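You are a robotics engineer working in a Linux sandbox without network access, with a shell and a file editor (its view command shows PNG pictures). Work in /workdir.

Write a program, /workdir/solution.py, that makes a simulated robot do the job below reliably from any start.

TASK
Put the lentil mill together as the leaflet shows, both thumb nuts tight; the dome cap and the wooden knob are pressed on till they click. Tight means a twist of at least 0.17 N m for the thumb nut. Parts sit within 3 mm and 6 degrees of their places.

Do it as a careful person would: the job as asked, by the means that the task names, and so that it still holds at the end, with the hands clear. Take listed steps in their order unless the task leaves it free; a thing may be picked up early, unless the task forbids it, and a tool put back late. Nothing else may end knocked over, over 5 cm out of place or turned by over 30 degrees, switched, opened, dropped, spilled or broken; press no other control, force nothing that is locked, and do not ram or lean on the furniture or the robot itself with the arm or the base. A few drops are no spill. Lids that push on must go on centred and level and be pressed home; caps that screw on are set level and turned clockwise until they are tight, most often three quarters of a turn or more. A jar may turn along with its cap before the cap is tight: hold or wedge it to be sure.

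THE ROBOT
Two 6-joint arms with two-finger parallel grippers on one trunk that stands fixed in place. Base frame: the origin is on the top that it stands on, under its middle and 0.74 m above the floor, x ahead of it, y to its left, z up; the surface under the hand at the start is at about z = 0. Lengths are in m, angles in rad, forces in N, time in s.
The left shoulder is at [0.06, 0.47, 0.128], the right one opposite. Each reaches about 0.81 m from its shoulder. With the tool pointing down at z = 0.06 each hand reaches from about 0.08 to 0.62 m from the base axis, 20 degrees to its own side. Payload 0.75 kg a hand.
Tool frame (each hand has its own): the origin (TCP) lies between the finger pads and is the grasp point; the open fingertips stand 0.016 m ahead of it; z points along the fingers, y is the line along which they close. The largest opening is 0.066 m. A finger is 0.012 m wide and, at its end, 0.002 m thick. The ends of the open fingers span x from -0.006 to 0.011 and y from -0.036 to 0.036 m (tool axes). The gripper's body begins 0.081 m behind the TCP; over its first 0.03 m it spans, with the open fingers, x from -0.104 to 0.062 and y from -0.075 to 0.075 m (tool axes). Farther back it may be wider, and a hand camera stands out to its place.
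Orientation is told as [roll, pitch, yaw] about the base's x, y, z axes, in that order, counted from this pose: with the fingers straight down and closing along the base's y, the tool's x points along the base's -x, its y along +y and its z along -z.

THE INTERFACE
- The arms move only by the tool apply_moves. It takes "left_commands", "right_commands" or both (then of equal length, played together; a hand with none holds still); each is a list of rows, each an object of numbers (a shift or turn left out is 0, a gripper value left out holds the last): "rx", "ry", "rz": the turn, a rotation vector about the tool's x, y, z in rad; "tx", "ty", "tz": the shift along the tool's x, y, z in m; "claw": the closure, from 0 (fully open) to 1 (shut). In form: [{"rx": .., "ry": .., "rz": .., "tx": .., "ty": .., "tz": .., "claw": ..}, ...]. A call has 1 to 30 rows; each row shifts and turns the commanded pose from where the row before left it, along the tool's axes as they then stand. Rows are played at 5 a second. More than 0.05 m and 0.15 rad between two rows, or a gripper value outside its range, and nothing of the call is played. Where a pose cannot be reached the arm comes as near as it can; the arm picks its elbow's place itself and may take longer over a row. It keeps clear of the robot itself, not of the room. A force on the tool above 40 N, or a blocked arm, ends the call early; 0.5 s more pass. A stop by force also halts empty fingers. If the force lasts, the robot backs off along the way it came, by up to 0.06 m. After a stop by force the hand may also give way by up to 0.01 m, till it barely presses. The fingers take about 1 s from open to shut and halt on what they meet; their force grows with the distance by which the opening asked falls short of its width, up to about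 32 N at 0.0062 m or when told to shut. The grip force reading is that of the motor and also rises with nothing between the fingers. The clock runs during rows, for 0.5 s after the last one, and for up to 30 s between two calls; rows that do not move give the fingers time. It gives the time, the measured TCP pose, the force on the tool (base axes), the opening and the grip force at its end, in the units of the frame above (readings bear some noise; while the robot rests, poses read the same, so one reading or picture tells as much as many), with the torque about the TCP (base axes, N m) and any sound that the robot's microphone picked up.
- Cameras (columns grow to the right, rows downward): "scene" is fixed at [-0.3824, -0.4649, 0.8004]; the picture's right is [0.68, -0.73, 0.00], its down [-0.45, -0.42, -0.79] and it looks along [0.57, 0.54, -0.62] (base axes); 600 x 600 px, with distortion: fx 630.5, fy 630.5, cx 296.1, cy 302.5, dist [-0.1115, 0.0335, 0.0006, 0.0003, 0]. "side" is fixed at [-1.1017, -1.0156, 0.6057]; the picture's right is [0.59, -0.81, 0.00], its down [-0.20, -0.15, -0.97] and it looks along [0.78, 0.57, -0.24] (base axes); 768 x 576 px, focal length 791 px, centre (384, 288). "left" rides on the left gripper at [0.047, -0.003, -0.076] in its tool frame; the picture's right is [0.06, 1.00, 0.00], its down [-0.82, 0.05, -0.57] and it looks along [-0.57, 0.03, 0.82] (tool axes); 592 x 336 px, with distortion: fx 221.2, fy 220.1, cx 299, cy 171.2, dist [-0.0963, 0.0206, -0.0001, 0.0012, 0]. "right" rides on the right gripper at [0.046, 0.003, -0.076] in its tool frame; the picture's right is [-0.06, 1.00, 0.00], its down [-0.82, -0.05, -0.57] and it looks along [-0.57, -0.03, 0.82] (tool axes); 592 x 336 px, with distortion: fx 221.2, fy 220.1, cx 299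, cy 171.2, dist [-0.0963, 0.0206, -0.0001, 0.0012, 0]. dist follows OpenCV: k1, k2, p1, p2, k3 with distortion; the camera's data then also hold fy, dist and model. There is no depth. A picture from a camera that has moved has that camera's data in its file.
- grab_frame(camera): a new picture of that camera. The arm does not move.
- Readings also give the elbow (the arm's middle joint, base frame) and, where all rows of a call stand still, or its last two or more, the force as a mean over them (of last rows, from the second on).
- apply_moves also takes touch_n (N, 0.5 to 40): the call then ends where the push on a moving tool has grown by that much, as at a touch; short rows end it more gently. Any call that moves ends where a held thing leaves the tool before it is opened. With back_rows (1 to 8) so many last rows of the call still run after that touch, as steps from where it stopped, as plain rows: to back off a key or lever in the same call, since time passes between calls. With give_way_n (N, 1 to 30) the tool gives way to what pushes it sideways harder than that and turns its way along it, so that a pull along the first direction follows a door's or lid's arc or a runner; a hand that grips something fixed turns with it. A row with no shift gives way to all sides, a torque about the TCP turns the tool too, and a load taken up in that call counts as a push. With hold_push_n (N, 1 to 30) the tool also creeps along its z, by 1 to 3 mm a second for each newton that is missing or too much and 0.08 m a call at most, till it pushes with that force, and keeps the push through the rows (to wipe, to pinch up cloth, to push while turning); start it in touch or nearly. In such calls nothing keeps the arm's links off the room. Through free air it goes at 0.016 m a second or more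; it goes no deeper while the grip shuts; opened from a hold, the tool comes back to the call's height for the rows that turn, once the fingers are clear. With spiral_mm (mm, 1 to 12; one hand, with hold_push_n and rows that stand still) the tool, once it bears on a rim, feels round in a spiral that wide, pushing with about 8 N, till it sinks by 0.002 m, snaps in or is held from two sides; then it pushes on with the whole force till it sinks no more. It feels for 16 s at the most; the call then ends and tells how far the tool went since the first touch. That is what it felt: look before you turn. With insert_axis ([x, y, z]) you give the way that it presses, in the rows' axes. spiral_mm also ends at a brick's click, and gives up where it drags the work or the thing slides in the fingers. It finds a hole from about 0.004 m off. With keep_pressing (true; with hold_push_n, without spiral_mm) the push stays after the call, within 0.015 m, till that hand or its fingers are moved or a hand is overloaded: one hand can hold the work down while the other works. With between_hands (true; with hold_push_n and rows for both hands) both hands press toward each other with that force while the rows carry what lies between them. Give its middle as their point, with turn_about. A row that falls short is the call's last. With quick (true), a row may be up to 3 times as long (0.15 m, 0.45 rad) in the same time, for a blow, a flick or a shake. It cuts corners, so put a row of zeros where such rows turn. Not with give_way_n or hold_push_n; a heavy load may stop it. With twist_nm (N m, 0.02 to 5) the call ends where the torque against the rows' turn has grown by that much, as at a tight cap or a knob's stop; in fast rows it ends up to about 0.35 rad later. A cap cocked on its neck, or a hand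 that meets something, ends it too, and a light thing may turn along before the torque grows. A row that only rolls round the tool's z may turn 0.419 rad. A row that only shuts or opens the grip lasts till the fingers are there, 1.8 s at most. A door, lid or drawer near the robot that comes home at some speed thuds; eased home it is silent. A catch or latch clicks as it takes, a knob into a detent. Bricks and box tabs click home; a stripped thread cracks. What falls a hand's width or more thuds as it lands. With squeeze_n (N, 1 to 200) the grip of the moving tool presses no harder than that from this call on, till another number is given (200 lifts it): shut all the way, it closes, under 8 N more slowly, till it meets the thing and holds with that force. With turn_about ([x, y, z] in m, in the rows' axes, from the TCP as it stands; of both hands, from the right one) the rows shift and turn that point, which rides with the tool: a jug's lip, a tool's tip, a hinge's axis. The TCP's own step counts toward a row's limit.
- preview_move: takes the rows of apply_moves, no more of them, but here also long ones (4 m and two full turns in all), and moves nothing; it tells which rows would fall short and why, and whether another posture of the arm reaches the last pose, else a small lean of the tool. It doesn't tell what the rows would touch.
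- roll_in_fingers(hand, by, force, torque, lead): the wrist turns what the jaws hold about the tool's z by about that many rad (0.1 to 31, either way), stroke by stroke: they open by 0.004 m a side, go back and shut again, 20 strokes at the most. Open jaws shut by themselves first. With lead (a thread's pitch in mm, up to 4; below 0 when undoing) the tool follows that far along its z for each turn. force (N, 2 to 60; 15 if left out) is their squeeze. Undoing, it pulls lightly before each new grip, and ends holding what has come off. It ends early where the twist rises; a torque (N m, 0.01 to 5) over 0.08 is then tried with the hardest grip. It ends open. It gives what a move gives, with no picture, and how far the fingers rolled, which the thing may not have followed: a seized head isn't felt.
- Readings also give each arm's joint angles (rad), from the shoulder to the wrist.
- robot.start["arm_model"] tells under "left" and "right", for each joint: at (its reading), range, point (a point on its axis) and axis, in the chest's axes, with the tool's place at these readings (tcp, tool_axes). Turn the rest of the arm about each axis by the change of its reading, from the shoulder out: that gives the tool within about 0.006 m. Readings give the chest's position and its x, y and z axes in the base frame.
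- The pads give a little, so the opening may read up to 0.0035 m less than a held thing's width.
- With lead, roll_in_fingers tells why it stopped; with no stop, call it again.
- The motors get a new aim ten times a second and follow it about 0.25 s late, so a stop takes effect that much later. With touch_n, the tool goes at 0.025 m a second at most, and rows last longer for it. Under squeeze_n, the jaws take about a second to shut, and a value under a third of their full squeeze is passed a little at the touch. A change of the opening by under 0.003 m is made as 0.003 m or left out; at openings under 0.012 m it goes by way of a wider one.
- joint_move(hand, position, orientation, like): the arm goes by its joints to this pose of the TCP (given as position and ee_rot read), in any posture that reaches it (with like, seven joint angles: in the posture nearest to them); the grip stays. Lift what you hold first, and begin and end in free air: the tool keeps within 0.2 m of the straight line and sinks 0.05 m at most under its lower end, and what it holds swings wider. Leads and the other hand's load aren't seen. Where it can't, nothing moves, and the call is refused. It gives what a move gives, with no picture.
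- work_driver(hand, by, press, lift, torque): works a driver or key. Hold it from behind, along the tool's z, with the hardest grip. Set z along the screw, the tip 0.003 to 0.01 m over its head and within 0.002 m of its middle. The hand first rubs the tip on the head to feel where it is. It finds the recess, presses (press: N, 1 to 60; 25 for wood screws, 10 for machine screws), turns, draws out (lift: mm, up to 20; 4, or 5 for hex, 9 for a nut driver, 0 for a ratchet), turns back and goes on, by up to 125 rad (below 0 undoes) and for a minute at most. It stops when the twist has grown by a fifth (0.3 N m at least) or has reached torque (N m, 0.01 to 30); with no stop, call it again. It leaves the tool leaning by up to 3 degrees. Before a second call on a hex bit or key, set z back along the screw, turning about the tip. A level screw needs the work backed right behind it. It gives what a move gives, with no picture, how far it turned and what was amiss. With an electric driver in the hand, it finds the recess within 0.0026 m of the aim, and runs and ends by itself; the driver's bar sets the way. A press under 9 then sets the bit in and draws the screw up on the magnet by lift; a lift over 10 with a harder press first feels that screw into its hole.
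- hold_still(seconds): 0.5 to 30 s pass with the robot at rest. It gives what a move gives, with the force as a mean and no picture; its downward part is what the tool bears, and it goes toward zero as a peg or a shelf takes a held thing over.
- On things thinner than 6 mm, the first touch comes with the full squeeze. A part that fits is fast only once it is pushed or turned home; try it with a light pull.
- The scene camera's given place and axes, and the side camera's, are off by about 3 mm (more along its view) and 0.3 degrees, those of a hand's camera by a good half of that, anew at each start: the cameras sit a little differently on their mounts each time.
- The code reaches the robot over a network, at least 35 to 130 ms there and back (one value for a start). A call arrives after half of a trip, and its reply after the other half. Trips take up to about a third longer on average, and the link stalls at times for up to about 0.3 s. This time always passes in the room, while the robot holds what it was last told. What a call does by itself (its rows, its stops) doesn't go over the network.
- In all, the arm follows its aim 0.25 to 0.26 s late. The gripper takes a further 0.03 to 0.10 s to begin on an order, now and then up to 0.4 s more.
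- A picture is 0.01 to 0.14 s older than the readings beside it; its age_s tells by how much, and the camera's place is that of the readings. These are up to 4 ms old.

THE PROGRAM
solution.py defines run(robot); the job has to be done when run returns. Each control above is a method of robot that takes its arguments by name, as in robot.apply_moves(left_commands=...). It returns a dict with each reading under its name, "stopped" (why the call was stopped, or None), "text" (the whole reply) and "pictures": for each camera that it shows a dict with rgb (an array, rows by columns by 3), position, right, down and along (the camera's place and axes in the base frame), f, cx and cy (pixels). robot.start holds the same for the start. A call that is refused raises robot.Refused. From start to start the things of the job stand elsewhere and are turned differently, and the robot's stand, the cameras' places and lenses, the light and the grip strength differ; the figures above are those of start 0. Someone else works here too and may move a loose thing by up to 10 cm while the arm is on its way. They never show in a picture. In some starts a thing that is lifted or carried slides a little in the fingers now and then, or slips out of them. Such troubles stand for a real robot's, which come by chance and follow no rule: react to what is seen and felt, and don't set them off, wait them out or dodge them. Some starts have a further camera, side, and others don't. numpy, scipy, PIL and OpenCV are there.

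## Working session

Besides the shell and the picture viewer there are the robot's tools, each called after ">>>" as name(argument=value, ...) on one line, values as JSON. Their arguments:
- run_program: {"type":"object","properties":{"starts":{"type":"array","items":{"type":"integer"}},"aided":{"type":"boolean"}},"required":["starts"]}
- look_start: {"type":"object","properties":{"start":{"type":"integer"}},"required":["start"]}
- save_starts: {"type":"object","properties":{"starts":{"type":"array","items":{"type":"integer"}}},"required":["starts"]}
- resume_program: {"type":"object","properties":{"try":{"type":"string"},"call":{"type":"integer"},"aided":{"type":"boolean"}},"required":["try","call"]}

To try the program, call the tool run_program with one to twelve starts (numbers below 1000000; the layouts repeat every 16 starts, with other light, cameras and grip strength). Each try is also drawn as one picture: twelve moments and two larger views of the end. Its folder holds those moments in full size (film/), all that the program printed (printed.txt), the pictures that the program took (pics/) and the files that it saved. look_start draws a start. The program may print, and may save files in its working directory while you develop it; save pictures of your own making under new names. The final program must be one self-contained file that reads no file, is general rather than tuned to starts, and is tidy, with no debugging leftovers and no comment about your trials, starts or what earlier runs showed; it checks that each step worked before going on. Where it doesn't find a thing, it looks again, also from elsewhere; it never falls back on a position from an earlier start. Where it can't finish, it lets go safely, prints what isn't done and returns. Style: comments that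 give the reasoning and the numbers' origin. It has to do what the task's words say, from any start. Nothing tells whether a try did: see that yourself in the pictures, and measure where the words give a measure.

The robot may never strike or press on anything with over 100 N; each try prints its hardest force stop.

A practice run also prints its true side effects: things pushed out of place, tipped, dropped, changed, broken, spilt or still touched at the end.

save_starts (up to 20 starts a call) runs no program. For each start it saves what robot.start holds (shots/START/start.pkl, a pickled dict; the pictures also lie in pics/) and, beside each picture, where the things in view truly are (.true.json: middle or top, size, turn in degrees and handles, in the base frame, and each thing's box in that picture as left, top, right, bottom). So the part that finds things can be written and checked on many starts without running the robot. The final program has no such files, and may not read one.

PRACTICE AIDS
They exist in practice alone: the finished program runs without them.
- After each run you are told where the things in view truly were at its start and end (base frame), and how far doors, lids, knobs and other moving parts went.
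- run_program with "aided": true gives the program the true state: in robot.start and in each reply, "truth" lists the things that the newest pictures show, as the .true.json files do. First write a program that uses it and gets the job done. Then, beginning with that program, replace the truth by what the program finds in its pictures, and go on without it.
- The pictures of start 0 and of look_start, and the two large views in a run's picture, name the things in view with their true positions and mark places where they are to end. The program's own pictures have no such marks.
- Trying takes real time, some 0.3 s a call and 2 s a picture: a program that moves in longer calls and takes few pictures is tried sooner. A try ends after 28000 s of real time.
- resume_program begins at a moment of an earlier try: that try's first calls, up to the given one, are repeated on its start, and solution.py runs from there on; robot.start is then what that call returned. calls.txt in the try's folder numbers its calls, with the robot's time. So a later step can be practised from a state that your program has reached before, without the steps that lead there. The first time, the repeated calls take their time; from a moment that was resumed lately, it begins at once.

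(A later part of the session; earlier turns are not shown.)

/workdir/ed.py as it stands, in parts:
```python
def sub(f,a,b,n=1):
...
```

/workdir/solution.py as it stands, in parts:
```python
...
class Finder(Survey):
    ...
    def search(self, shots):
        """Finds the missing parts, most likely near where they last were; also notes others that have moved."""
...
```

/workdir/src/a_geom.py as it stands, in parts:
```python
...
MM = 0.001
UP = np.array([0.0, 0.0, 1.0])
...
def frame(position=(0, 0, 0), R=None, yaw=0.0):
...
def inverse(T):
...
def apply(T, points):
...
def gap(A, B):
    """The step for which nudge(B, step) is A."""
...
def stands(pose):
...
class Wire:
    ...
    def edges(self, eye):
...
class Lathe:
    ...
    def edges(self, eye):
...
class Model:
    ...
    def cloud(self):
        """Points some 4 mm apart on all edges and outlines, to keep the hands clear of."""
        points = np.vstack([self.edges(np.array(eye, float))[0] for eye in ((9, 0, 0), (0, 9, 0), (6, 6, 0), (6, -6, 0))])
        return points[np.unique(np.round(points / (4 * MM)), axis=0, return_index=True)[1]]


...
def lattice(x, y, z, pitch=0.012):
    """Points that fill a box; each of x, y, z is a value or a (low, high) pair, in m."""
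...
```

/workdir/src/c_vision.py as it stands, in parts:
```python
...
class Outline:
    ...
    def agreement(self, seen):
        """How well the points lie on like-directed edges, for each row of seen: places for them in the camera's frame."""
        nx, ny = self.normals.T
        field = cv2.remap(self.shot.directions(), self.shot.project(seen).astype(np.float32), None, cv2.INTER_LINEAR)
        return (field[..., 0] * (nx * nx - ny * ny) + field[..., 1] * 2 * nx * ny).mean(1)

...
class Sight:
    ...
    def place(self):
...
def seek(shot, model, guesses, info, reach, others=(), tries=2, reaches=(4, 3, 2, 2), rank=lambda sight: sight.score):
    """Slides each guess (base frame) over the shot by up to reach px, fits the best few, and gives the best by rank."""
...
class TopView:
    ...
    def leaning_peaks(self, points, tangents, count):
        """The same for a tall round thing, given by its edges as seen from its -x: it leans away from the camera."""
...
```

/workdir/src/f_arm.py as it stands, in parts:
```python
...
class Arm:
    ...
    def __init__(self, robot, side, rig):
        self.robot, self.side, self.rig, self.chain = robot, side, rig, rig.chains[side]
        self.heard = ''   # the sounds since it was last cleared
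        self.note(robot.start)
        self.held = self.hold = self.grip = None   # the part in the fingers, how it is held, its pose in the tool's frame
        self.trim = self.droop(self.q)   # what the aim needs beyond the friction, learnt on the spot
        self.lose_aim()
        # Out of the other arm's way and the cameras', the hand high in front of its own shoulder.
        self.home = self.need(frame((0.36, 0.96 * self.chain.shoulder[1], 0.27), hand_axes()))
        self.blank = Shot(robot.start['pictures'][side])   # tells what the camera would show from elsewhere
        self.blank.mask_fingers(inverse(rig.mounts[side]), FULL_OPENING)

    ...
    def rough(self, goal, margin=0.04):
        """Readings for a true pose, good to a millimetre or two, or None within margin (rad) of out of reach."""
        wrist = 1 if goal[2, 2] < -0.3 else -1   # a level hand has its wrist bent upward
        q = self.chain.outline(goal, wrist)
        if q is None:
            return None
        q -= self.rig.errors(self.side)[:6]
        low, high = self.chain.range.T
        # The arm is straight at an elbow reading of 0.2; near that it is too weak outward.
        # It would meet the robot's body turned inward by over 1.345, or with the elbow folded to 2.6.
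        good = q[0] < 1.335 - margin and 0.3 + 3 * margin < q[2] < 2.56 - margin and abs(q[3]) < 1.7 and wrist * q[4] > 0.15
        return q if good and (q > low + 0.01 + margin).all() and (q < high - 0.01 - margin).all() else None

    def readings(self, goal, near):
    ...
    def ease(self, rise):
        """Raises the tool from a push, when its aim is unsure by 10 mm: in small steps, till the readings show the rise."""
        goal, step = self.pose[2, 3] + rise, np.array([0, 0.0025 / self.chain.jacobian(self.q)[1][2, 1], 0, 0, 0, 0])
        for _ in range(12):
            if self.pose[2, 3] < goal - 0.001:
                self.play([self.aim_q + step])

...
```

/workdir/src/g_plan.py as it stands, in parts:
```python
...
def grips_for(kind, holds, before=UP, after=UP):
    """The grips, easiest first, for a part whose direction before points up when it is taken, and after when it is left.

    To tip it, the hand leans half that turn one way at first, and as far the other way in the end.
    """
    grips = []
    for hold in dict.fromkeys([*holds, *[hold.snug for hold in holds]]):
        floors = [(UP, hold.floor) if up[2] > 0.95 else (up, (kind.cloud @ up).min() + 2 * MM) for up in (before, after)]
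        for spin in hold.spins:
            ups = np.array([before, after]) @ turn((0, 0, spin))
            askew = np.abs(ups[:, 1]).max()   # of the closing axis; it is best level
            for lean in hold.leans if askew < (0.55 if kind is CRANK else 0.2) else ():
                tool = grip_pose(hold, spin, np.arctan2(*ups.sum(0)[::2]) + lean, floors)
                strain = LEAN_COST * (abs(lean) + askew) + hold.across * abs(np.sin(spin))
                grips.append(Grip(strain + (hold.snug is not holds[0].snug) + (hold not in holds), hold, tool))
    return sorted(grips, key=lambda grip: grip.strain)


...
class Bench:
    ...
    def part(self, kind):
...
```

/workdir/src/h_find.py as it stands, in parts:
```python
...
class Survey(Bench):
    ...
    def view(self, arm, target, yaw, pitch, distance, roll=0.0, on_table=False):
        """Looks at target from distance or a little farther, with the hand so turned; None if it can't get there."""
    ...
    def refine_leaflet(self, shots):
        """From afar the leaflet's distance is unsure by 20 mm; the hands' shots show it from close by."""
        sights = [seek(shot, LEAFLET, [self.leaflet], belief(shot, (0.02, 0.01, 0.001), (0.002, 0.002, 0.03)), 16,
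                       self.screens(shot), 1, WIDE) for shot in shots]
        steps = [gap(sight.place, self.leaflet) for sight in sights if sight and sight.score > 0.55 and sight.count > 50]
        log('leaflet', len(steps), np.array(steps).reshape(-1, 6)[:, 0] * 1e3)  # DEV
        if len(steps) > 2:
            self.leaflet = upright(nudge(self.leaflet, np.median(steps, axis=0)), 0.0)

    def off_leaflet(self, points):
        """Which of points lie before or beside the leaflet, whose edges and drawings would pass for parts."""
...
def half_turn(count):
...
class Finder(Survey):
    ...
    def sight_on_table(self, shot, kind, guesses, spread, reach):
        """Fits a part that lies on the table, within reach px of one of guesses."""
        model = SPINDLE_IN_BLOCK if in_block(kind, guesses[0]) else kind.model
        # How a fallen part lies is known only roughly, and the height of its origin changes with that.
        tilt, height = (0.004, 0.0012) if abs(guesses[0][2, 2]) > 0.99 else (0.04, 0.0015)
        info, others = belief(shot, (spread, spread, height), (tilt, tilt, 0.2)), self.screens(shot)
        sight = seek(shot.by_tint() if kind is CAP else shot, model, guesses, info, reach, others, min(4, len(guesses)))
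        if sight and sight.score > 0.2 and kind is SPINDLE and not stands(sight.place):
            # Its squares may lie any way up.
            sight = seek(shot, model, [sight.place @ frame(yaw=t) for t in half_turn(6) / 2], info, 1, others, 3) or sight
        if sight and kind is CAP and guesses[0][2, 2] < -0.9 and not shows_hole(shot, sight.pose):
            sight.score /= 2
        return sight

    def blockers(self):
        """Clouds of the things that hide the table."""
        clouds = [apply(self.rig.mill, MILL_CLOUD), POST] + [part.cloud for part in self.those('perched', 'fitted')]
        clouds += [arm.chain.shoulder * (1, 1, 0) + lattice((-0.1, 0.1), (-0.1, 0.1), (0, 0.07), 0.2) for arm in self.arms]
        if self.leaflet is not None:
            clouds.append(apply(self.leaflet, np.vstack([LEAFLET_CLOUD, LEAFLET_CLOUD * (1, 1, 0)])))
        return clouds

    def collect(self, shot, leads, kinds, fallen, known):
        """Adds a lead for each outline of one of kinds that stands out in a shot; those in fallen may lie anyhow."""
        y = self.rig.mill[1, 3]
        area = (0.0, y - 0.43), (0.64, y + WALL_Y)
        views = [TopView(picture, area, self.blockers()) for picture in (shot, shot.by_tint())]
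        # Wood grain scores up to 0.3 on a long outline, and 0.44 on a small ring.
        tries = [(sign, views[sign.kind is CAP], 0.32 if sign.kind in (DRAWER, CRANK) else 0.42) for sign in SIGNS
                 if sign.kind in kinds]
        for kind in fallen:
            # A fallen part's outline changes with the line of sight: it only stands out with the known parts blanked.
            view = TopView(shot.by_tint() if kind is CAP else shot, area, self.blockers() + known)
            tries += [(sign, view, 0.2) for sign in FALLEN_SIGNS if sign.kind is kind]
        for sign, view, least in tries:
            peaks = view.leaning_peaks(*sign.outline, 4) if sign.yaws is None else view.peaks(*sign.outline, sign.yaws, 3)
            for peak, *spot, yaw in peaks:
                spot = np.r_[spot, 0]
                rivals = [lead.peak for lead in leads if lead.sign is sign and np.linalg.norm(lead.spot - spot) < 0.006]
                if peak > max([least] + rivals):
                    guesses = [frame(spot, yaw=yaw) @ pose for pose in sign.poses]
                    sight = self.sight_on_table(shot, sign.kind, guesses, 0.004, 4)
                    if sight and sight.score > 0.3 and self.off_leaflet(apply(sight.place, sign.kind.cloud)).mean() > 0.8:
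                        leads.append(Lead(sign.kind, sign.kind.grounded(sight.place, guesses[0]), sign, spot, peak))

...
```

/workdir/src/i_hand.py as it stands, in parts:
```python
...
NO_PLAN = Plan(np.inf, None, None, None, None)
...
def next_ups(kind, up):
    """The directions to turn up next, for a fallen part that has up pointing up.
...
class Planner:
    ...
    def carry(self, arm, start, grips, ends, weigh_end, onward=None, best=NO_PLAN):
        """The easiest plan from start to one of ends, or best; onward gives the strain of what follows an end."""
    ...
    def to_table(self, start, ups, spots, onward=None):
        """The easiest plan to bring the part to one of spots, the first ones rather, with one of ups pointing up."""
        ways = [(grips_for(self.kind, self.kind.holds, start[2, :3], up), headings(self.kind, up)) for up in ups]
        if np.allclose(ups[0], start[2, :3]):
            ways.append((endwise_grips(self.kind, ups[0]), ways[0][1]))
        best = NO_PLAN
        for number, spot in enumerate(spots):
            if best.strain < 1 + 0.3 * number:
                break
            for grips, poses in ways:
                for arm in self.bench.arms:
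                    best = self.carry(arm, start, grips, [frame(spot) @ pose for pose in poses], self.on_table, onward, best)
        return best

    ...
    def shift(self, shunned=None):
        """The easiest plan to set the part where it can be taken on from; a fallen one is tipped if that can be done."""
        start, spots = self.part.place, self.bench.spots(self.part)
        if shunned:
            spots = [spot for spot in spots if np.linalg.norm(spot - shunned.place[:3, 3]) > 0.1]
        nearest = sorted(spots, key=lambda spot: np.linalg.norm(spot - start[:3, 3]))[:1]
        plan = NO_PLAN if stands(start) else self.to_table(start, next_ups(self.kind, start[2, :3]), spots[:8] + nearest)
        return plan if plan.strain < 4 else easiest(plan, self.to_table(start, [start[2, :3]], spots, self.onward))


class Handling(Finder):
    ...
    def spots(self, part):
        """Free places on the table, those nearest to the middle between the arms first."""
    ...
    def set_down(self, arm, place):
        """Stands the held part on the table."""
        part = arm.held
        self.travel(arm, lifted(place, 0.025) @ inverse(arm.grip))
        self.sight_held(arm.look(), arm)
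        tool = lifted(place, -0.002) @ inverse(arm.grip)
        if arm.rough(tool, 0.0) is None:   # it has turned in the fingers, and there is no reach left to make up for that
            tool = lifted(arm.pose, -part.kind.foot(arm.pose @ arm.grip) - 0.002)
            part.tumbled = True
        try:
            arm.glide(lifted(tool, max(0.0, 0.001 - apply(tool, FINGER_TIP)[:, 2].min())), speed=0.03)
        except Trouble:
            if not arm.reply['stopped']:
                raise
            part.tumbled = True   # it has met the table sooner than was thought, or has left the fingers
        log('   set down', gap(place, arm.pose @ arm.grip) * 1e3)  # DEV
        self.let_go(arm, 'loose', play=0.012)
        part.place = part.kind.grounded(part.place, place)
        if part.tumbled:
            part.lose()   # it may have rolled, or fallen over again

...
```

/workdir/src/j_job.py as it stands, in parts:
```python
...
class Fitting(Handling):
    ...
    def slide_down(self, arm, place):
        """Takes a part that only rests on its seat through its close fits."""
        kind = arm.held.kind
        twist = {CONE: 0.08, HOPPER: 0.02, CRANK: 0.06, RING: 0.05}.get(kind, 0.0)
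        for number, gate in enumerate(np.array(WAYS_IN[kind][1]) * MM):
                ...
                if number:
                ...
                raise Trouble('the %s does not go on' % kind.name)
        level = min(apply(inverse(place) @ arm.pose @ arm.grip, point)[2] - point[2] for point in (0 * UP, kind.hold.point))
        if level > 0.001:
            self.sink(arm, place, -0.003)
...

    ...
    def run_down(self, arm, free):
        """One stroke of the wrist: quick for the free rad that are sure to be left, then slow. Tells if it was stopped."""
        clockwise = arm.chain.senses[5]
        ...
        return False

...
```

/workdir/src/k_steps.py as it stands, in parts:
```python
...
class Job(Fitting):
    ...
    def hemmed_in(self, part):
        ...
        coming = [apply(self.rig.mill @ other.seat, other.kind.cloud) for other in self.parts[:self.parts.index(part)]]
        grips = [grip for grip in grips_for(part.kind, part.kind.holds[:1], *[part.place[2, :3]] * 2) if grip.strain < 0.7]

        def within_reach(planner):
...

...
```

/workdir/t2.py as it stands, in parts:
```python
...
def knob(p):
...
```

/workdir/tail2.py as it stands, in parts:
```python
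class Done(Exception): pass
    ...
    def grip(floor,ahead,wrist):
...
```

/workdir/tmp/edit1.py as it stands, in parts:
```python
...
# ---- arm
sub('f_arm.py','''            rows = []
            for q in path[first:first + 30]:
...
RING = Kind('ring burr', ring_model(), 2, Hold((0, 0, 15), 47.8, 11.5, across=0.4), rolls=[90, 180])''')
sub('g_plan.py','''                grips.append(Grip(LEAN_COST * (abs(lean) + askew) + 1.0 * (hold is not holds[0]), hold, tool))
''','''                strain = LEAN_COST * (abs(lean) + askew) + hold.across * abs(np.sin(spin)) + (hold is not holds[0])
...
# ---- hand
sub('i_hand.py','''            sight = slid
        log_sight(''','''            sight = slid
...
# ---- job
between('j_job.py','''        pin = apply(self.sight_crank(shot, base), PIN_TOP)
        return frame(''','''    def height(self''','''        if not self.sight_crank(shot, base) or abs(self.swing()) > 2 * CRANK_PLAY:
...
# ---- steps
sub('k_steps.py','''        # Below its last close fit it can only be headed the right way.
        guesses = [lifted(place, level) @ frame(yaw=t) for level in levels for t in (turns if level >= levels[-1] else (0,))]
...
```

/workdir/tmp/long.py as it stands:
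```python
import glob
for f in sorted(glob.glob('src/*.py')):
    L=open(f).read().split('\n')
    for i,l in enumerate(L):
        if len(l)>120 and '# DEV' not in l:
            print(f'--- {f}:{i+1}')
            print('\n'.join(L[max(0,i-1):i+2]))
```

```bash
cd /workdir && cp -r src old/src_033pre && cat ed.py && cat > tmp/e.py <<'EOF'
from ed import *
sub('a_geom.py', """        points = np.vstack([self.edges(np.array(eye, float))[0] for eye in ((9, 0, 0), (0, 9, 0), (6, 6, 0), (6, -6, 0))])
""", """        eyes = np.array([(9.0, 0, 0), (0, 9, 0), (6, 6, 0), (6, -6, 0)])
        points = np.vstack([self.edges(eye)[0] for eye in eyes])
""")
sub('c_vision.py', """How well the points lie on like-directed edges, for each row of seen: places for them in the camera's frame.""",
 """How well the points lie on like-directed edges, for each row of seen: their places in the camera's frame.""")
sub('f_arm.py', "# the part in the fingers, how it is held, its pose in the tool's frame", "# the part in the fingers, how it is held, its pose in tool axes")
sub('f_arm.py', """        good = q[0] < 1.335 - margin and 0.3 + 3 * margin < q[2] < 2.56 - margin and abs(q[3]) < 1.7 and wrist * q[4] > 0.15
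""", """        good = q[0] < 1.335 - margin and 0.3 + 3 * margin < q[2] < 2.56 - margin
        good = good and abs(q[3]) < 1.7 and wrist * q[4] > 0.15
""")
sub('f_arm.py', "Raises the tool from a push, when its aim is unsure by 10 mm: in small steps, till the readings show the rise.", "Raises the tool from a push, when its aim is unsure by 10 mm: in small steps, till the readings show it.")
sub('g_plan.py', "The grips, easiest first, for a part whose direction before points up when it is taken, and after when it is left.", "The grips, easiest first, for a part whose direction before points up as it is taken, and after as it is left.")
sub('g_plan.py', """        floors = [(UP, hold.floor) if up[2] > 0.95 else (up, (kind.cloud @ up).min() + 2 * MM) for up in (before, after)]
""", """        floors = [(UP, hold.floor) if up[2] > 0.95 else (up, (kind.cloud @ up).min() + 2 * MM)
                  for up in (before, after)]
""")
sub('h_find.py', """        steps = [gap(sight.place, self.leaflet) for sight in sights if sight and sight.score > 0.55 and sight.count > 50]
""", """        steps = [gap(sight.place, self.leaflet) for sight in sights
                 if sight and sight.score > 0.55 and sight.count > 50]
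""")
sub('h_find.py', """            sight = seek(shot, model, [sight.place @ frame(yaw=t) for t in half_turn(6) / 2], info, 1, others, 3) or sight
""", """            rolled = [sight.place @ frame(yaw=t) for t in half_turn(6) / 2]
            sight = seek(shot, model, rolled, info, 1, others, 3) or sight
""")
sub('h_find.py', """        clouds += [arm.chain.shoulder * (1, 1, 0) + lattice((-0.1, 0.1), (-0.1, 0.1), (0, 0.07), 0.2) for arm in self.arms]
""", """        foot = lattice((-0.1, 0.1), (-0.1, 0.1), (0, 0.07), 0.2)
        clouds += [arm.chain.shoulder * (1, 1, 0) + foot for arm in self.arms]
""")
sub('h_find.py', """            peaks = view.leaning_peaks(*sign.outline, 4) if sign.yaws is None else view.peaks(*sign.outline, sign.yaws, 3)
""", """            leans = sign.yaws is None
            peaks = view.leaning_peaks(*sign.outline, 4) if leans else view.peaks(*sign.outline, sign.yaws, 3)
""")
sub('h_find.py', """                    if sight and sight.score > 0.3 and self.off_leaflet(apply(sight.place, sign.kind.cloud)).mean() > 0.8:
""", """                    fair = sight and sight.score > 0.3
                    if fair and self.off_leaflet(apply(sight.place, sign.kind.cloud)).mean() > 0.8:
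""")
sub('i_hand.py', """                for arm in self.bench.arms:
                    best = self.carry(arm, start, grips, [frame(spot) @ pose for pose in poses], self.on_table, onward, best)
""", """                places = [frame(spot) @ pose for pose in poses]
                for arm in self.bench.arms:
                    best = self.carry(arm, start, grips, places, self.on_table, onward, best)
""")
sub('i_hand.py', "The easiest plan to set the part where it can be taken on from; a fallen one is tipped if that can be done.", "The easiest plan to set the part where it can be taken on from; a fallen one is tipped, if possible.")
sub('i_hand.py', """        plan = NO_PLAN if stands(start) else self.to_table(start, next_ups(self.kind, start[2, :3]), spots[:8] + nearest)
""", """        plan = NO_PLAN
        if not stands(start):
            plan = self.to_table(start, next_ups(self.kind, start[2, :3]), spots[:8] + nearest)
""")
sub('i_hand.py', "# it has turned in the fingers, and there is no reach left to make up for that", "# it has turned in the fingers, and no reach is left to make up for that")
sub('j_job.py', """        level = min(apply(inverse(place) @ arm.pose @ arm.grip, point)[2] - point[2] for point in (0 * UP, kind.hold.point))
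""", """        off_seat = inverse(place) @ arm.pose @ arm.grip
        level = min(apply(off_seat, point)[2] - point[2] for point in (0 * UP, kind.hold.point))
""")
sub('j_job.py', "One stroke of the wrist: quick for the free rad that are sure to be left, then slow. Tells if it was stopped.", "One stroke of the wrist: quick for the free rad that are sure to be left, then slow. Tells if it stopped.")
sub('k_steps.py', """        grips = [grip for grip in grips_for(part.kind, part.kind.holds[:1], *[part.place[2, :3]] * 2) if grip.strain < 0.7]
""", """        up = part.place[2, :3]
        grips = [grip for grip in grips_for(part.kind, part.kind.holds[:1], up, up) if grip.strain < 0.7]
""")
EOF
export PYTHONPATH=/workdir:$PYTHONPATH OPENBLAS_NUM_THREADS=1; python3 tmp/e.py; python3 tmp/long.py; cat src/k_steps.py
```

```text
def sub(f,a,b,n=1):
    f='/workdir/'+(f if '/' in f or f.startswith('dev') else 'src/'+f);s=open(f).read();assert s.count(a)==n,(f,a,s.count(a));open(f,'w').write(s.replace(a,b))
def between(f,a,b,new):
    "replace from a up to (not including) b; b=None: to the end"
    f='/workdir/'+(f if '/' in f or f.startswith('dev') else 'src/'+f);s=open(f).read();assert s.count(a)==1,(f,a,s.count(a));i=s.index(a);j=len(s) if b is None else s.index(b,i+1)
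    open(f,'w').write(s[:i]+new+s[j:])


# ----------------------------------------------------------------------------
# The job, step by step, and what to do after a mishap
# ----------------------------------------------------------------------------

ROUNDS = 24   # moves and mishaps allowed for one step


class Job(Fitting):

    first_shots = ()   # those of the calibration, which also serve the first search

    def shift(self, part, plan):
        log('  shift', part.kind.name, plan.arm.side, plan.hold.point * 1e3, plan.hold.width, plan.hold.jaws, plan.strain, plan.place[:2, 3] * 1e3)  # DEV
        if self.take(part, plan):
            self.set_down(plan.arm, plan.place)

    def in_lane(self, part):
        if part.kind is DRAWER or self.part(DRAWER).state == 'fitted':
            return False
        return cKDTree(self.lane()[:, :2]).query(part.cloud[:, :2])[0].min() < 0.006

    def hemmed_in(self, part):
        """Whether the parts still to be fitted before it would leave no good way to take a loose part."""
        coming = [apply(self.rig.mill @ other.seat, other.kind.cloud) for other in self.parts[:self.parts.index(part)]]
        up = part.place[2, :3]
        grips = [grip for grip in grips_for(part.kind, part.kind.holds[:1], up, up) if grip.strain < 0.7]

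        def within_reach(planner):
            return any(planner.on_table(arm, part.place, grip) < 1.5 for grip in grips for arm in self.arms)

        return not within_reach(Planner(self, part, coming)) and within_reach(Planner(self, part))

    def free(self, part):
        """Shifts a neighbour of a part that the fingers can't get at."""
        gaps = {other: cKDTree(part.cloud[:, :2]).query(other.cloud[:, :2])[0].min()
                for other in self.those('loose') if other is not part}
        for other in sorted(gaps, key=gaps.get):
            plan = Planner(self, other).shift(part) if gaps[other] < 0.04 else NO_PLAN
            if plan is not NO_PLAN:
                return self.shift(other, plan)
        part.lose()   # it may not lie as it seemed to
        raise Trouble('no grip suits the %s' % part.kind.name)

    def fetch(self, part):
        """One move toward having a loose part in the left hand: it may first be shifted, and so may others."""
        for other in self.those('loose'):
            if other is not part and (self.in_lane(other) or self.hemmed_in(other)):
                plan = Planner(self, other).shift()
                if plan is not NO_PLAN:
                    return self.shift(other, plan)
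                if self.in_lane(other):
                    return self.free(other)
        planner = Planner(self, part)
        plan = planner.to_seat(part.place)
        # The spindle is safest in its block: on the table it has only its journal to stand on.
        reluctance = 4.0 if part.kind is SPINDLE else 0.5
        if plan.strain > reluctance + 0.7:
            detour = planner.shift()
            if detour.strain + reluctance < plan.strain:
                return self.shift(part, detour)
        if plan is NO_PLAN:
            return self.free(part)
        log('  plan', part.kind.name, plan.strain, [np.degrees(Rotation.from_matrix((p @ plan.grip)[:3, :3] @ HAND_DOWN).as_euler('xyz'))[1:] for p in (part.place, plan.place)])  # DEV
        if self.take(part, plan):
            part.seat, part.on_stud = inverse(self.rig.mill) @ plan.place, False
            self.left.heard = self.right.heard = ''

    def seat_part(self, place):
        """Takes the held part from its first close fit to its place."""
        way = {NUT: self.screw_on, CAP: self.press_on, KNOB: self.set_knob}.get(self.left.held.kind, self.slide_down)
        way(self.left, place)

    def sight_perched(self, shot, part):
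        """Fits a part that is on its spindle or stud, at whatever height and heading it rests there."""
        kind, place = part.kind, self.rig.mill @ part.seat
        levels = np.array((0, 3, 6) + WAYS_IN[kind][1]) * MM
        turns = wrap(np.arange(0, 2 * np.pi / kind.fold, 0.1), 2 * np.pi / kind.fold) if kind.fold else (0,)
        # Below its last close fit it can only be headed the right way, unless the spindle has turned with it.
        guesses = [lifted(place, level) @ frame(yaw=t) for level in levels
                   for t in (turns if level >= levels[-1] or kind in (CONE, CRANK) else (0,))]
        return seek(shot, kind.model, guesses, belief(shot, (0.0008, 0.0008, 0.003), (0.02, 0.02, 0.1)), 2,
                    self.screens(shot, part), 6)

    def take_up_again(self, part):
        """Looks at a part that was left on the mill, and goes on with it if it is not home."""
        arm, kind, place = self.left, part.kind, self.rig.mill @ part.seat
        planner = Planner(self, part)
        strain, hold, grip = min((Grip(grip.strain + planner.on_mill(arm, place, grip), grip.hold, grip.tool)
                                  for grip in grips_for(kind, [kind.hold.snug])), key=lambda grip: grip.strain)
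        if strain == np.inf:
            raise Trouble('no grip suits the %s where it is' % kind.name)
        self.make_way(arm)
        self.travel(arm, lifted(place @ grip, WAYS_IN[kind][0] * MM + 0.015), hold.jaws)
        shot = arm.look()
        sight = self.sight_perched(shot, part)
        log_sight('loose', part, sight, shot, sight and gap(sight.place, place) * 1e3)  # DEV
        if not sight or sight.score < 0.42:
            part.lose()
            raise Trouble('the %s is not on the mill' % kind.name)
        part.place = place
        part.place = part.alike(sight.place)
        off = gap(part.place, place)
        if kind not in (NUT, CAP) and off[2] < HOME_GAP and np.hypot(*off[3:5]) < JAMMED:
            part.state, part.place = 'fitted', place @ frame(yaw=off[5] * (kind is CRANK))
            return
        arm.glide(lifted(upright(part.place) @ grip, 0.02))
        self.grasp(arm, part, upright(part.place), hold, grip)
        self.sight_held(arm.look(), arm)
        if np.hypot(*gap(arm.pose @ arm.grip, place)[3:5]) > JAMMED and not part.on_stud:
            raise Trouble('the %s is askew' % kind.name)
        if not part.on_stud:
            arm.dip(0.004)
        self.seat_part(place)

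    def still_fit(self, arm):
        """Whether the hand could bring the part to its seat as it holds it now."""
        part, grip = arm.held, Grip(0, arm.hold, inverse(arm.grip))
        return (arm is self.left and stands(part.place) and -grip.tool[2, 2] > 0.9
                and Planner(self, part).on_mill(arm, self.rig.mill @ part.seat, grip) < 3)

    def take_stock(self, keep=None):
        """After a mishap: notes what has left the fingers, and gets the hands into free air, holding at most keep."""
        for arm in self.arms:
            part = arm.held
            if part:
                arm.relax()
                arm.fingers(0.0)
                place = self.rig.mill @ part.seat
                if arm.opening > 0.001:
                    self.sight_held(arm.look(), arm)
                else:
                    arm.held, part.place = None, arm.pose @ arm.grip
                    part.lose()
                    log('   DROPPED', part.kind.name, part.place[:3, 3] * 1e3)  # DEV
                    if np.hypot(*gap(part.place, place)[:2]) < (0.08 if part.kind is DRAWER else 0.01):
                        part.place = part.place if part.kind is DRAWER else place
                        part.state, self.crank_seen = 'perched', False
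            self.rise_clear(arm)
            if arm.held and not (arm.held is keep and self.still_fit(arm)):
                self.put_aside(arm)   # on the table it stands level again, and can be taken afresh

    def advance(self, part):
        """Does the next thing that the step with this part calls for."""
        if part.state == 'held' and part.kind is DRAWER:
            self.slide_in(self.left)
        elif part.state == 'held':
            self.seat_part(self.lower(self.left))
        elif self.those('missing'):
            shots, self.first_shots = self.first_shots, ()
            self.search(shots)
        elif part.kind is KNOB and not self.crank_seen:
            self.survey_crank()
        elif part.kind is KNOB and abs(self.swing()) > CRANK_PLAY:
            self.turn_crank()
        elif part.state == 'loose':
            self.fetch(part)
        else:
            {DRAWER: self.push_drawer, KNOB: self.pinch_knob}.get(part.kind, self.take_up_again)(part)

    def prepare(self):
        for arm in self.arms:
            arm.anchor(arm.home)
        self.find_furniture()
        self.first_shots = self.calibrate(self.right) + self.calibrate(self.left)
        for shot in self.first_shots:
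            self.rig.place(shot)
        self.refine_leaflet(self.first_shots)
        log_rig(self)  # DEV

    def assemble(self):
        rounds, troubled = dict.fromkeys(self.parts, 0), False
        while len(self.those('fitted')) < len(self.parts):
            part = next(part for part in self.parts if part.state != 'fitted')
            rounds[part] += 1
            if rounds[part] > ROUNDS:
                raise Trouble('too many mishaps with the %s' % part.kind.name)
            log_round(self, part, rounds[part], troubled)  # DEV
            try:
                if troubled:
                    # On the table the spindle has only its journal to stand on: mostly it stays in the hand.
                    self.take_stock(part if part.kind is SPINDLE and rounds[part] % 6 else None)
                troubled = False
                self.advance(part)
            except (Trouble, self.robot.Refused) as trouble:
                log('TROUBLE', str(trouble)[:200], [f'{f.name}:{f.lineno}' for f in traceback.extract_tb(trouble.__traceback__)][1:])  # DEV
                print('Mishap with the %s: %s' % (part.kind.name, str(trouble).partition(';')[0]))
                rounds[part] += ROUNDS // 3 * isinstance(trouble, NotFound)
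                troubled = True
            if 'pop' in self.left.heard + self.right.heard and self.part(CAP).state == 'fitted':
                # The cap has been prised off its catch.
                self.part(CAP).state, self.left.heard, self.right.heard = 'perched', '', ''

    def withdraw(self):
        """Leaves the hands empty and clear of everything, as far as that can be done safely."""
        for action in (self.take_stock, lambda: self.make_way(self.left), lambda: self.make_way(self.right)):
            try:
                action()
            except (Trouble, self.robot.Refused) as trouble:
                print('On withdrawing: %s' % trouble)


def run(robot):
    robot = Counted(robot)  # DEV
    job = Job(robot)
    try:
        job.prepare()
        job.assemble()
    except (Trouble, robot.Refused) as trouble:
        print('Giving up: %s' % trouble)
    finally:
        job.withdraw()
    undone = [part.kind.name for part in job.parts if part.state != 'fitted']
    print('Not fitted: ' + ', '.join(undone) if undone else 'The mill is put together.')
```

```bash
cd /workdir && cat > src/0_head.txt <<'EOF'
"""Puts the lentil mill together in the leaflet's order.

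The order: drawer, spindle, cone burr, ring burr, hopper, two thumb nuts, collar, crank, dome cap, wooden knob.

The parts have about a millimetre of play, while the arms' readings are off by some millimetres and degrees. So:
  * Each arm is first calibrated by looks at the mill (joint offsets and the camera's mount).
  * Things are located by fitting the edges of their models to the pictures. A part is sighted before it is taken,
    then in the fingers, and again together with the mill just before it goes on, so slides in the grip cancel out.
  * The left hand, which reaches the mill best, fits everything. The right one brings parts within its reach, and
    pinches the knob home from the side, since a push from above would lever the cap off.
  * Every step ends with a check (depth reached, twist felt, click heard). After a mishap the program takes stock,
    looks for whatever is not where it was, and goes on from there.
"""

EOF
cat > final.py <<'EOF'
"""Builds the final solution.py and lints it."""
import ast,glob,re,sys,builtins,collections
s=open('src/0_head.txt').read()+''.join(open(f).read() for f in sorted(glob.glob('src/[a-y]_*.py')))
s='\n'.join(l for l in s.split('\n') if '# DEV' not in l)
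out=sys.argv[1] if len(sys.argv)>1 else 'solution.py'
open(out,'w').write(s)
t=ast.parse(s);L=s.split('\n')
print(len(L),'lines')
for i,l in enumerate(L):
    if len(l)>120 or l!=l.rstrip(): print('style',i+1,l[:60])
    if re.search(r'\b(log\w*\(|truth|open\(|pickle|trial|run \d|start \d|DEV)',l): print('word',i+1,l.strip()[:110])
for m in re.finditer(r'\n{4,}',s): print('blank',s[:m.start()].count('\n'))
for i,l in enumerate(L):
    if (l.startswith('def ') or l.startswith('class ') or (l.startswith('# ---') and not L[i-1].startswith('#'))) and (L[i-1] or L[i-2]) and not L[i-1].startswith(('@','#')) and not L[i-2].startswith('# ---'): print('gap',i+1,l[:50])
loads=collections.Counter(n.id for n in ast.walk(t) if isinstance(n,ast.Name) and isinstance(n.ctx,ast.Load))
attrs=collections.Counter(n.attr for n in ast.walk(t) if isinstance(n,ast.Attribute) and isinstance(n.ctx,ast.Load))
top=set()
for n in t.body:
    if isinstance(n,(ast.FunctionDef,ast.ClassDef)): top.add(n.name)
    elif isinstance(n,(ast.Import,ast.ImportFrom)): top|={(a.asname or a.name) for a in n.names}
    else: top|={x.id for x in ast.walk(n) if isinstance(x,ast.Name) and isinstance(x.ctx,ast.Store)}
print('unused top',[n for n in top if not loads[n] and n!='run'])
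print('unused methods',[f.name for c in t.body if isinstance(c,ast.ClassDef) for f in c.body if isinstance(f,ast.FunctionDef) and not attrs[f.name] and not f.name.startswith('__')])
print('unread attrs',{n.attr for n in ast.walk(t) if isinstance(n,ast.Attribute) and isinstance(n.ctx,ast.Store) and not attrs[n.attr]})
def funcs(b):
    for n in b:
        if isinstance(n,ast.FunctionDef): yield n
        elif isinstance(n,ast.ClassDef): yield from funcs(n.body)
for f in funcs(t.body):
    st={x.id for x in ast.walk(f) if isinstance(x,ast.Name) and isinstance(x.ctx,ast.Store)}|{a.arg for x in ast.walk(f) if isinstance(x,ast.arguments) for a in x.args+x.kwonlyargs+[y for y in (x.vararg,x.kwarg) if y]}|{x.name for x in ast.walk(f) if isinstance(x,(ast.FunctionDef,ast.ExceptHandler)) and x is not f and x.name}
    ld={x.id for x in ast.walk(f) if isinstance(x,ast.Name) and isinstance(x.ctx,ast.Load)}
    u=[n for n in st-ld if n not in('_','self')]
    if u: print('unused local',f.name,f.lineno,u)
    u=[n for n in ld-st-top if not hasattr(builtins,n)]
    if u: print('UNDEFINED',f.name,f.lineno,u)
EOF
python3 final.py && python3 -c "
import solution"
```

```text
2856 lines
gap 804 # ------------------------------------------------
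gap 887 # ------------------------------------------------
unused top []
unused methods []
unread attrs {'force'}
unused local edges 114 ['eye']
unused local hides 117 ['eye']
unused local edges 241 ['eye']
unused local standing 1662 ['kind']
```

```bash
cd /workdir && sed -n '110,120p;238,244p;798,808p;882,890p;1658,1670p' solution.py; grep -n "force" solution.py | head -30; sed -n 150,200p src/f_arm.py; sed -n 178,188p src/h_find.py; sed -n 58,70p src/j_job.py
```

```text
        ends = list(points[1:]) + ([points[0]] if closed else [])
        pieces = [line_points(a, b, pitch) for a, b in zip(points, ends)]
        self.points, self.tangents = (np.vstack(x) for x in zip(*pieces))

    def edges(self, eye):
        return self.points, self.tangents

    def hides(self, points, eye):
        return np.zeros(len(points), bool)


            inside |= np.hypot(x - centre, y) < radius - margin
        return inside

    def edges(self, eye):
        return self.points, self.tangents * ~self.covers(self.points, 0.05 * MM)[:, None]

    def hides(self, points, eye):
            _, score, _, (u, v) = cv2.minMaxLoc(scores)
            at = self.eye[:2] + (self.corner + np.array([u, v]) * MM - self.eye[:2]) / grown
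            found.append((score, *at, heading[v, u]))
            cv2.circle(scores, (u, v), apart, 0, -1)
        return found

# ----------------------------------------------------------------------------
# Arm kinematics
# ----------------------------------------------------------------------------

HAND_DOWN = np.diag([-1.0, 1.0, -1.0])


def read_joints(reply, side):
    return np.array(reply[side + '_joint angles'], float)[JOINTS]

# ----------------------------------------------------------------------------
# Calibration: the mill is screwed down, so it serves as the yardstick for the
# joints' zero errors, their sag and the seat of each hand's camera.
# ----------------------------------------------------------------------------
def half_turn(count):
    return np.arange(count) * np.pi / count


def standing(kind, yaws=(0.0,), middle=0.0, height=0.0):
    return [frame(height * MM * UP, yaw=yaw) @ frame((-middle * MM, 0, 0)) for yaw in yaws]


# The outline by which a part shows from above, the yaws at which to try it, and the poses that it may stand for.
Sign = namedtuple('Sign', 'kind outline yaws poses')
SIGNS = [Sign(DRAWER, level_edges(DRAWER, 32, 44), half_turn(36), standing(DRAWER, ALONG, 44)),
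         Sign(CRANK, level_edges(CRANK, 11.5, 32), half_turn(36), standing(CRANK, ALONG, 32)),
         Sign(SPINDLE, rings(BLOCK_TOP, 27), [0], standing(SPINDLE, half_turn(4) / 2, height=BLOCK_TOP)),
1011:        self.force = np.array(reply[self.side + '_wrist_force'], float)
        return path

    def glide(self, goal, speed=0.05, start=None, width=None, rest=1):
        """Goes straight to goal. Each joint's aim leads by its friction, so that all set off together."""
        path = self.line(self.pose if start is None else start, goal)
        rows = self.pace(path, speed)
        heading = np.diff(np.vstack([path[0], rows]), axis=0) / np.linalg.norm(
            np.diff(np.vstack([path[0], rows]), axis=0), axis=1, keepdims=True).clip(1e-9)
        # A joint that has next to no way to go gets no lead, and stays where it sticks.
        lead = BAND * np.clip(heading * np.linalg.norm(path[-1] - path[0]) / 0.002, -1, 1)
        rows = list(rows + lead + self.trim)
        if np.linalg.norm(gap(self.chain.forward(rows[0]), self.aim)[3:]) > 0.14:
            rows = list(self.pace([self.aim_q, rows[0]], speed)) + rows[1:]   # too long a turn for one row
        self.play(rows + rows[-1:] * rest, width)

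    def arrive(self, goal, back, tolerance=1.6 * MM):
        """Glides to goal; if it ends too far off, it backs away by back and comes in again with a better aim."""
        self.glide(goal)
        for _ in range(3):
            miss = self.miss(goal, (0, 0, 0.01))
            log('   arrive', miss * 1e3, gap(goal, self.pose)[3:] * 1e3)  # DEV
            if np.abs(miss).max() < tolerance:
                break
            if np.abs(miss).max() > 0.008:   # friction alone leaves 4 mm at most
                self.glide(nudge(self.pose, np.r_[2 * back, 0, 0, 0]))
                raise Trouble('something is in the fingers\' way')
            self.trim += 0.7 * (self.need(goal) - self.q).clip(-0.012, 0.012)
            self.glide(nudge(goal, np.r_[back, 0, 0, 0]), rest=0)
            self.glide(goal)

    def miss(self, goal, point):
        """Where point (tool's frame) should be, less where it is."""
        return apply(goal, point) - apply(self.pose, point)

    def settle(self, goal, point, tolerance):
        """Brings point (tool's frame) sideways within tolerance of where goal has it.

        Sticking joints cannot make tiny steps, but they repeat a longer one well. So the arm backs off
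        upward and comes in again the same way, with its last miss added to the aim.
        """
        q = self.need(goal)
        rising = np.sign(self.chain.jacobian(q)[1][2])
        away = np.where([0, 1, 1, 0, 0, 0], rising, 1.0)
        for attempt in range(10):
            far, near = q + self.trim + away * (BAND + 0.008), q + self.trim - away * BAND
            first = list(self.pace([self.aim_q, far], 0.08))
            self.play(first + [far + (near - far) * s for s in (0.5, 0.7, 0.85, 1.0, 1.0)] + [near + away * BAND / 2])
            miss = self.miss(goal, point)
            log('   settle', attempt, miss * 1e3)  # DEV
            self.trim += (q - self.q).clip(-0.015, 0.015) / (1.2 + 0.6 * attempt)
            # Its stops scatter by a millimetre, so the longer it tries, the more will do.
                if self.strain(arm, tool, FULL_OPENING, clutter, 0.0) < 0.5:
                    break
            else:
                return
            del poses[index]
            shot = self.look_from(arm, tool)
            if shot is not None:
                weights, last = weights * (1 - worth(sharp)), arm
                log('   tour', arm.side, tool[:2, 3] * 1e3, gains[index], weights.sum())  # DEV
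                yield shot

            if level < below:
                return True
            if attempt:
                over = lifted(place, level + 0.002) @ frame(yaw=turned) @ inverse(arm.grip)
                arm.glide(lifted(arm.pose, 0.002), speed=0.02)
                arm.glide(over, speed=0.02)
                arm.dip(self.height(arm, place) - level + 0.002)
            if self.height(arm, place) > below:
                arm.feel(6, 4 + attempt)
                self.sight_held(arm.look(), arm)   # what felt like sinking may have been a slide in the fingers
            log('   wiggle', attempt, gap(arm.pose @ arm.grip, place) * 1e3, arm.force)  # DEV
        return self.height(arm, place) < below
```

```bash
cd /workdir && grep -n "standing(" src/*.py devlog.py | cut -c1-170; grep -n "self.force" src/*.py | cut -c1-160; head -c 120 src/d_kin.py | od -c | head -2; head -c 20 src/e_rig.py | od -c | head -2
```

```text
src/h_find.py:206:def standing(kind, yaws=(0.0,), middle=0.0, height=0.0):
src/h_find.py:212:SIGNS = [Sign(DRAWER, level_edges(DRAWER, 32, 44), half_turn(36), standing(DRAWER, ALONG, 44)),
src/h_find.py:213:         Sign(CRANK, level_edges(CRANK, 11.5, 32), half_turn(36), standing(CRANK, ALONG, 32)),
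src/h_find.py:214:         Sign(SPINDLE, rings(BLOCK_TOP, 27), [0], standing(SPINDLE, half_turn(4) / 2, height=BLOCK_TOP)),
src/h_find.py:215:         Sign(CONE, rings(20, 10.2, 5.6), [0], standing(CONE, half_turn(6) / 2)),
src/h_find.py:216:         Sign(RING, rings(19.9, 23.9, 18.9), [0], standing(RING, half_turn(12))),
src/h_find.py:217:         Sign(HOPPER, rings(36, 36.1, 33.9, 9.6, 5.4), [0], standing(HOPPER, half_turn(36))),
src/h_find.py:218:         Sign(NUT, rings(15, 11.7, 3.1), [0], standing(NUT)),
src/h_find.py:219:         Sign(COLLAR, rings(9.8, 10.55, 5.15), [0], standing(COLLAR)),
src/h_find.py:220:         Sign(CAP, rings(7, 8.5), [0], standing(CAP)),
src/h_find.py:221:         Sign(KNOB, rings(21, 13.4), [0], standing(KNOB))]
src/h_find.py:247:                         None, standing(SPINDLE, half_turn(4) / 2, height=12)))
src/f_arm.py:42:        self.force = np.array(reply[self.side + '_wrist_force'], float)
0000000  \n   #       -   -   -   -   -   -   -   -   -   -   -   -   -
0000020   -   -   -   -   -   -   -   -   -   -   -   -   -   -   -   -
0000000  \n   #       -   -   -   -   -   -   -   -   -   -   -   -   -
0000020   -   -   -   -
```

```bash
cd /workdir && export PYTHONPATH=/workdir:$PYTHONPATH OPENBLAS_NUM_THREADS=1 && sed -i -E 's/standing\((DRAWER|CRANK|SPINDLE|CONE|RING|HOPPER), /standing(/; s/standing\((NUT|COLLAR|CAP|KNOB)\)/standing()/; s/def standing\(kind, /def standing(/' src/h_find.py && sed -i "42s/\$/  # DEV/" src/f_arm.py && sed -i '1s/^/\n/' src/d_kin.py src/e_rig.py && grep -n "standing(" src/*.py | cut -c1-150 && python3 final.py && python3 -c "import solution" && cp solution.py old/final_033.py && cp -r src old/src_033
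```

```text
src/h_find.py:206:def standing(yaws=(0.0,), middle=0.0, height=0.0):
src/h_find.py:212:SIGNS = [Sign(DRAWER, level_edges(DRAWER, 32, 44), half_turn(36), standing(ALONG, 44)),
src/h_find.py:213:         Sign(CRANK, level_edges(CRANK, 11.5, 32), half_turn(36), standing(ALONG, 32)),
src/h_find.py:214:         Sign(SPINDLE, rings(BLOCK_TOP, 27), [0], standing(half_turn(4) / 2, height=BLOCK_TOP)),
src/h_find.py:215:         Sign(CONE, rings(20, 10.2, 5.6), [0], standing(half_turn(6) / 2)),
src/h_find.py:216:         Sign(RING, rings(19.9, 23.9, 18.9), [0], standing(half_turn(12))),
src/h_find.py:217:         Sign(HOPPER, rings(36, 36.1, 33.9, 9.6, 5.4), [0], standing(half_turn(36))),
src/h_find.py:218:         Sign(NUT, rings(15, 11.7, 3.1), [0], standing()),
src/h_find.py:219:         Sign(COLLAR, rings(9.8, 10.55, 5.15), [0], standing()),
src/h_find.py:220:         Sign(CAP, rings(7, 8.5), [0], standing()),
src/h_find.py:221:         Sign(KNOB, rings(21, 13.4), [0], standing())]
src/h_find.py:247:                         None, standing(half_turn(4) / 2, height=12)))
2857 lines
unused top []
unused methods []
unread attrs set()
unused local edges 114 ['eye']
unused local hides 117 ['eye']
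unused local edges 241 ['eye']
```

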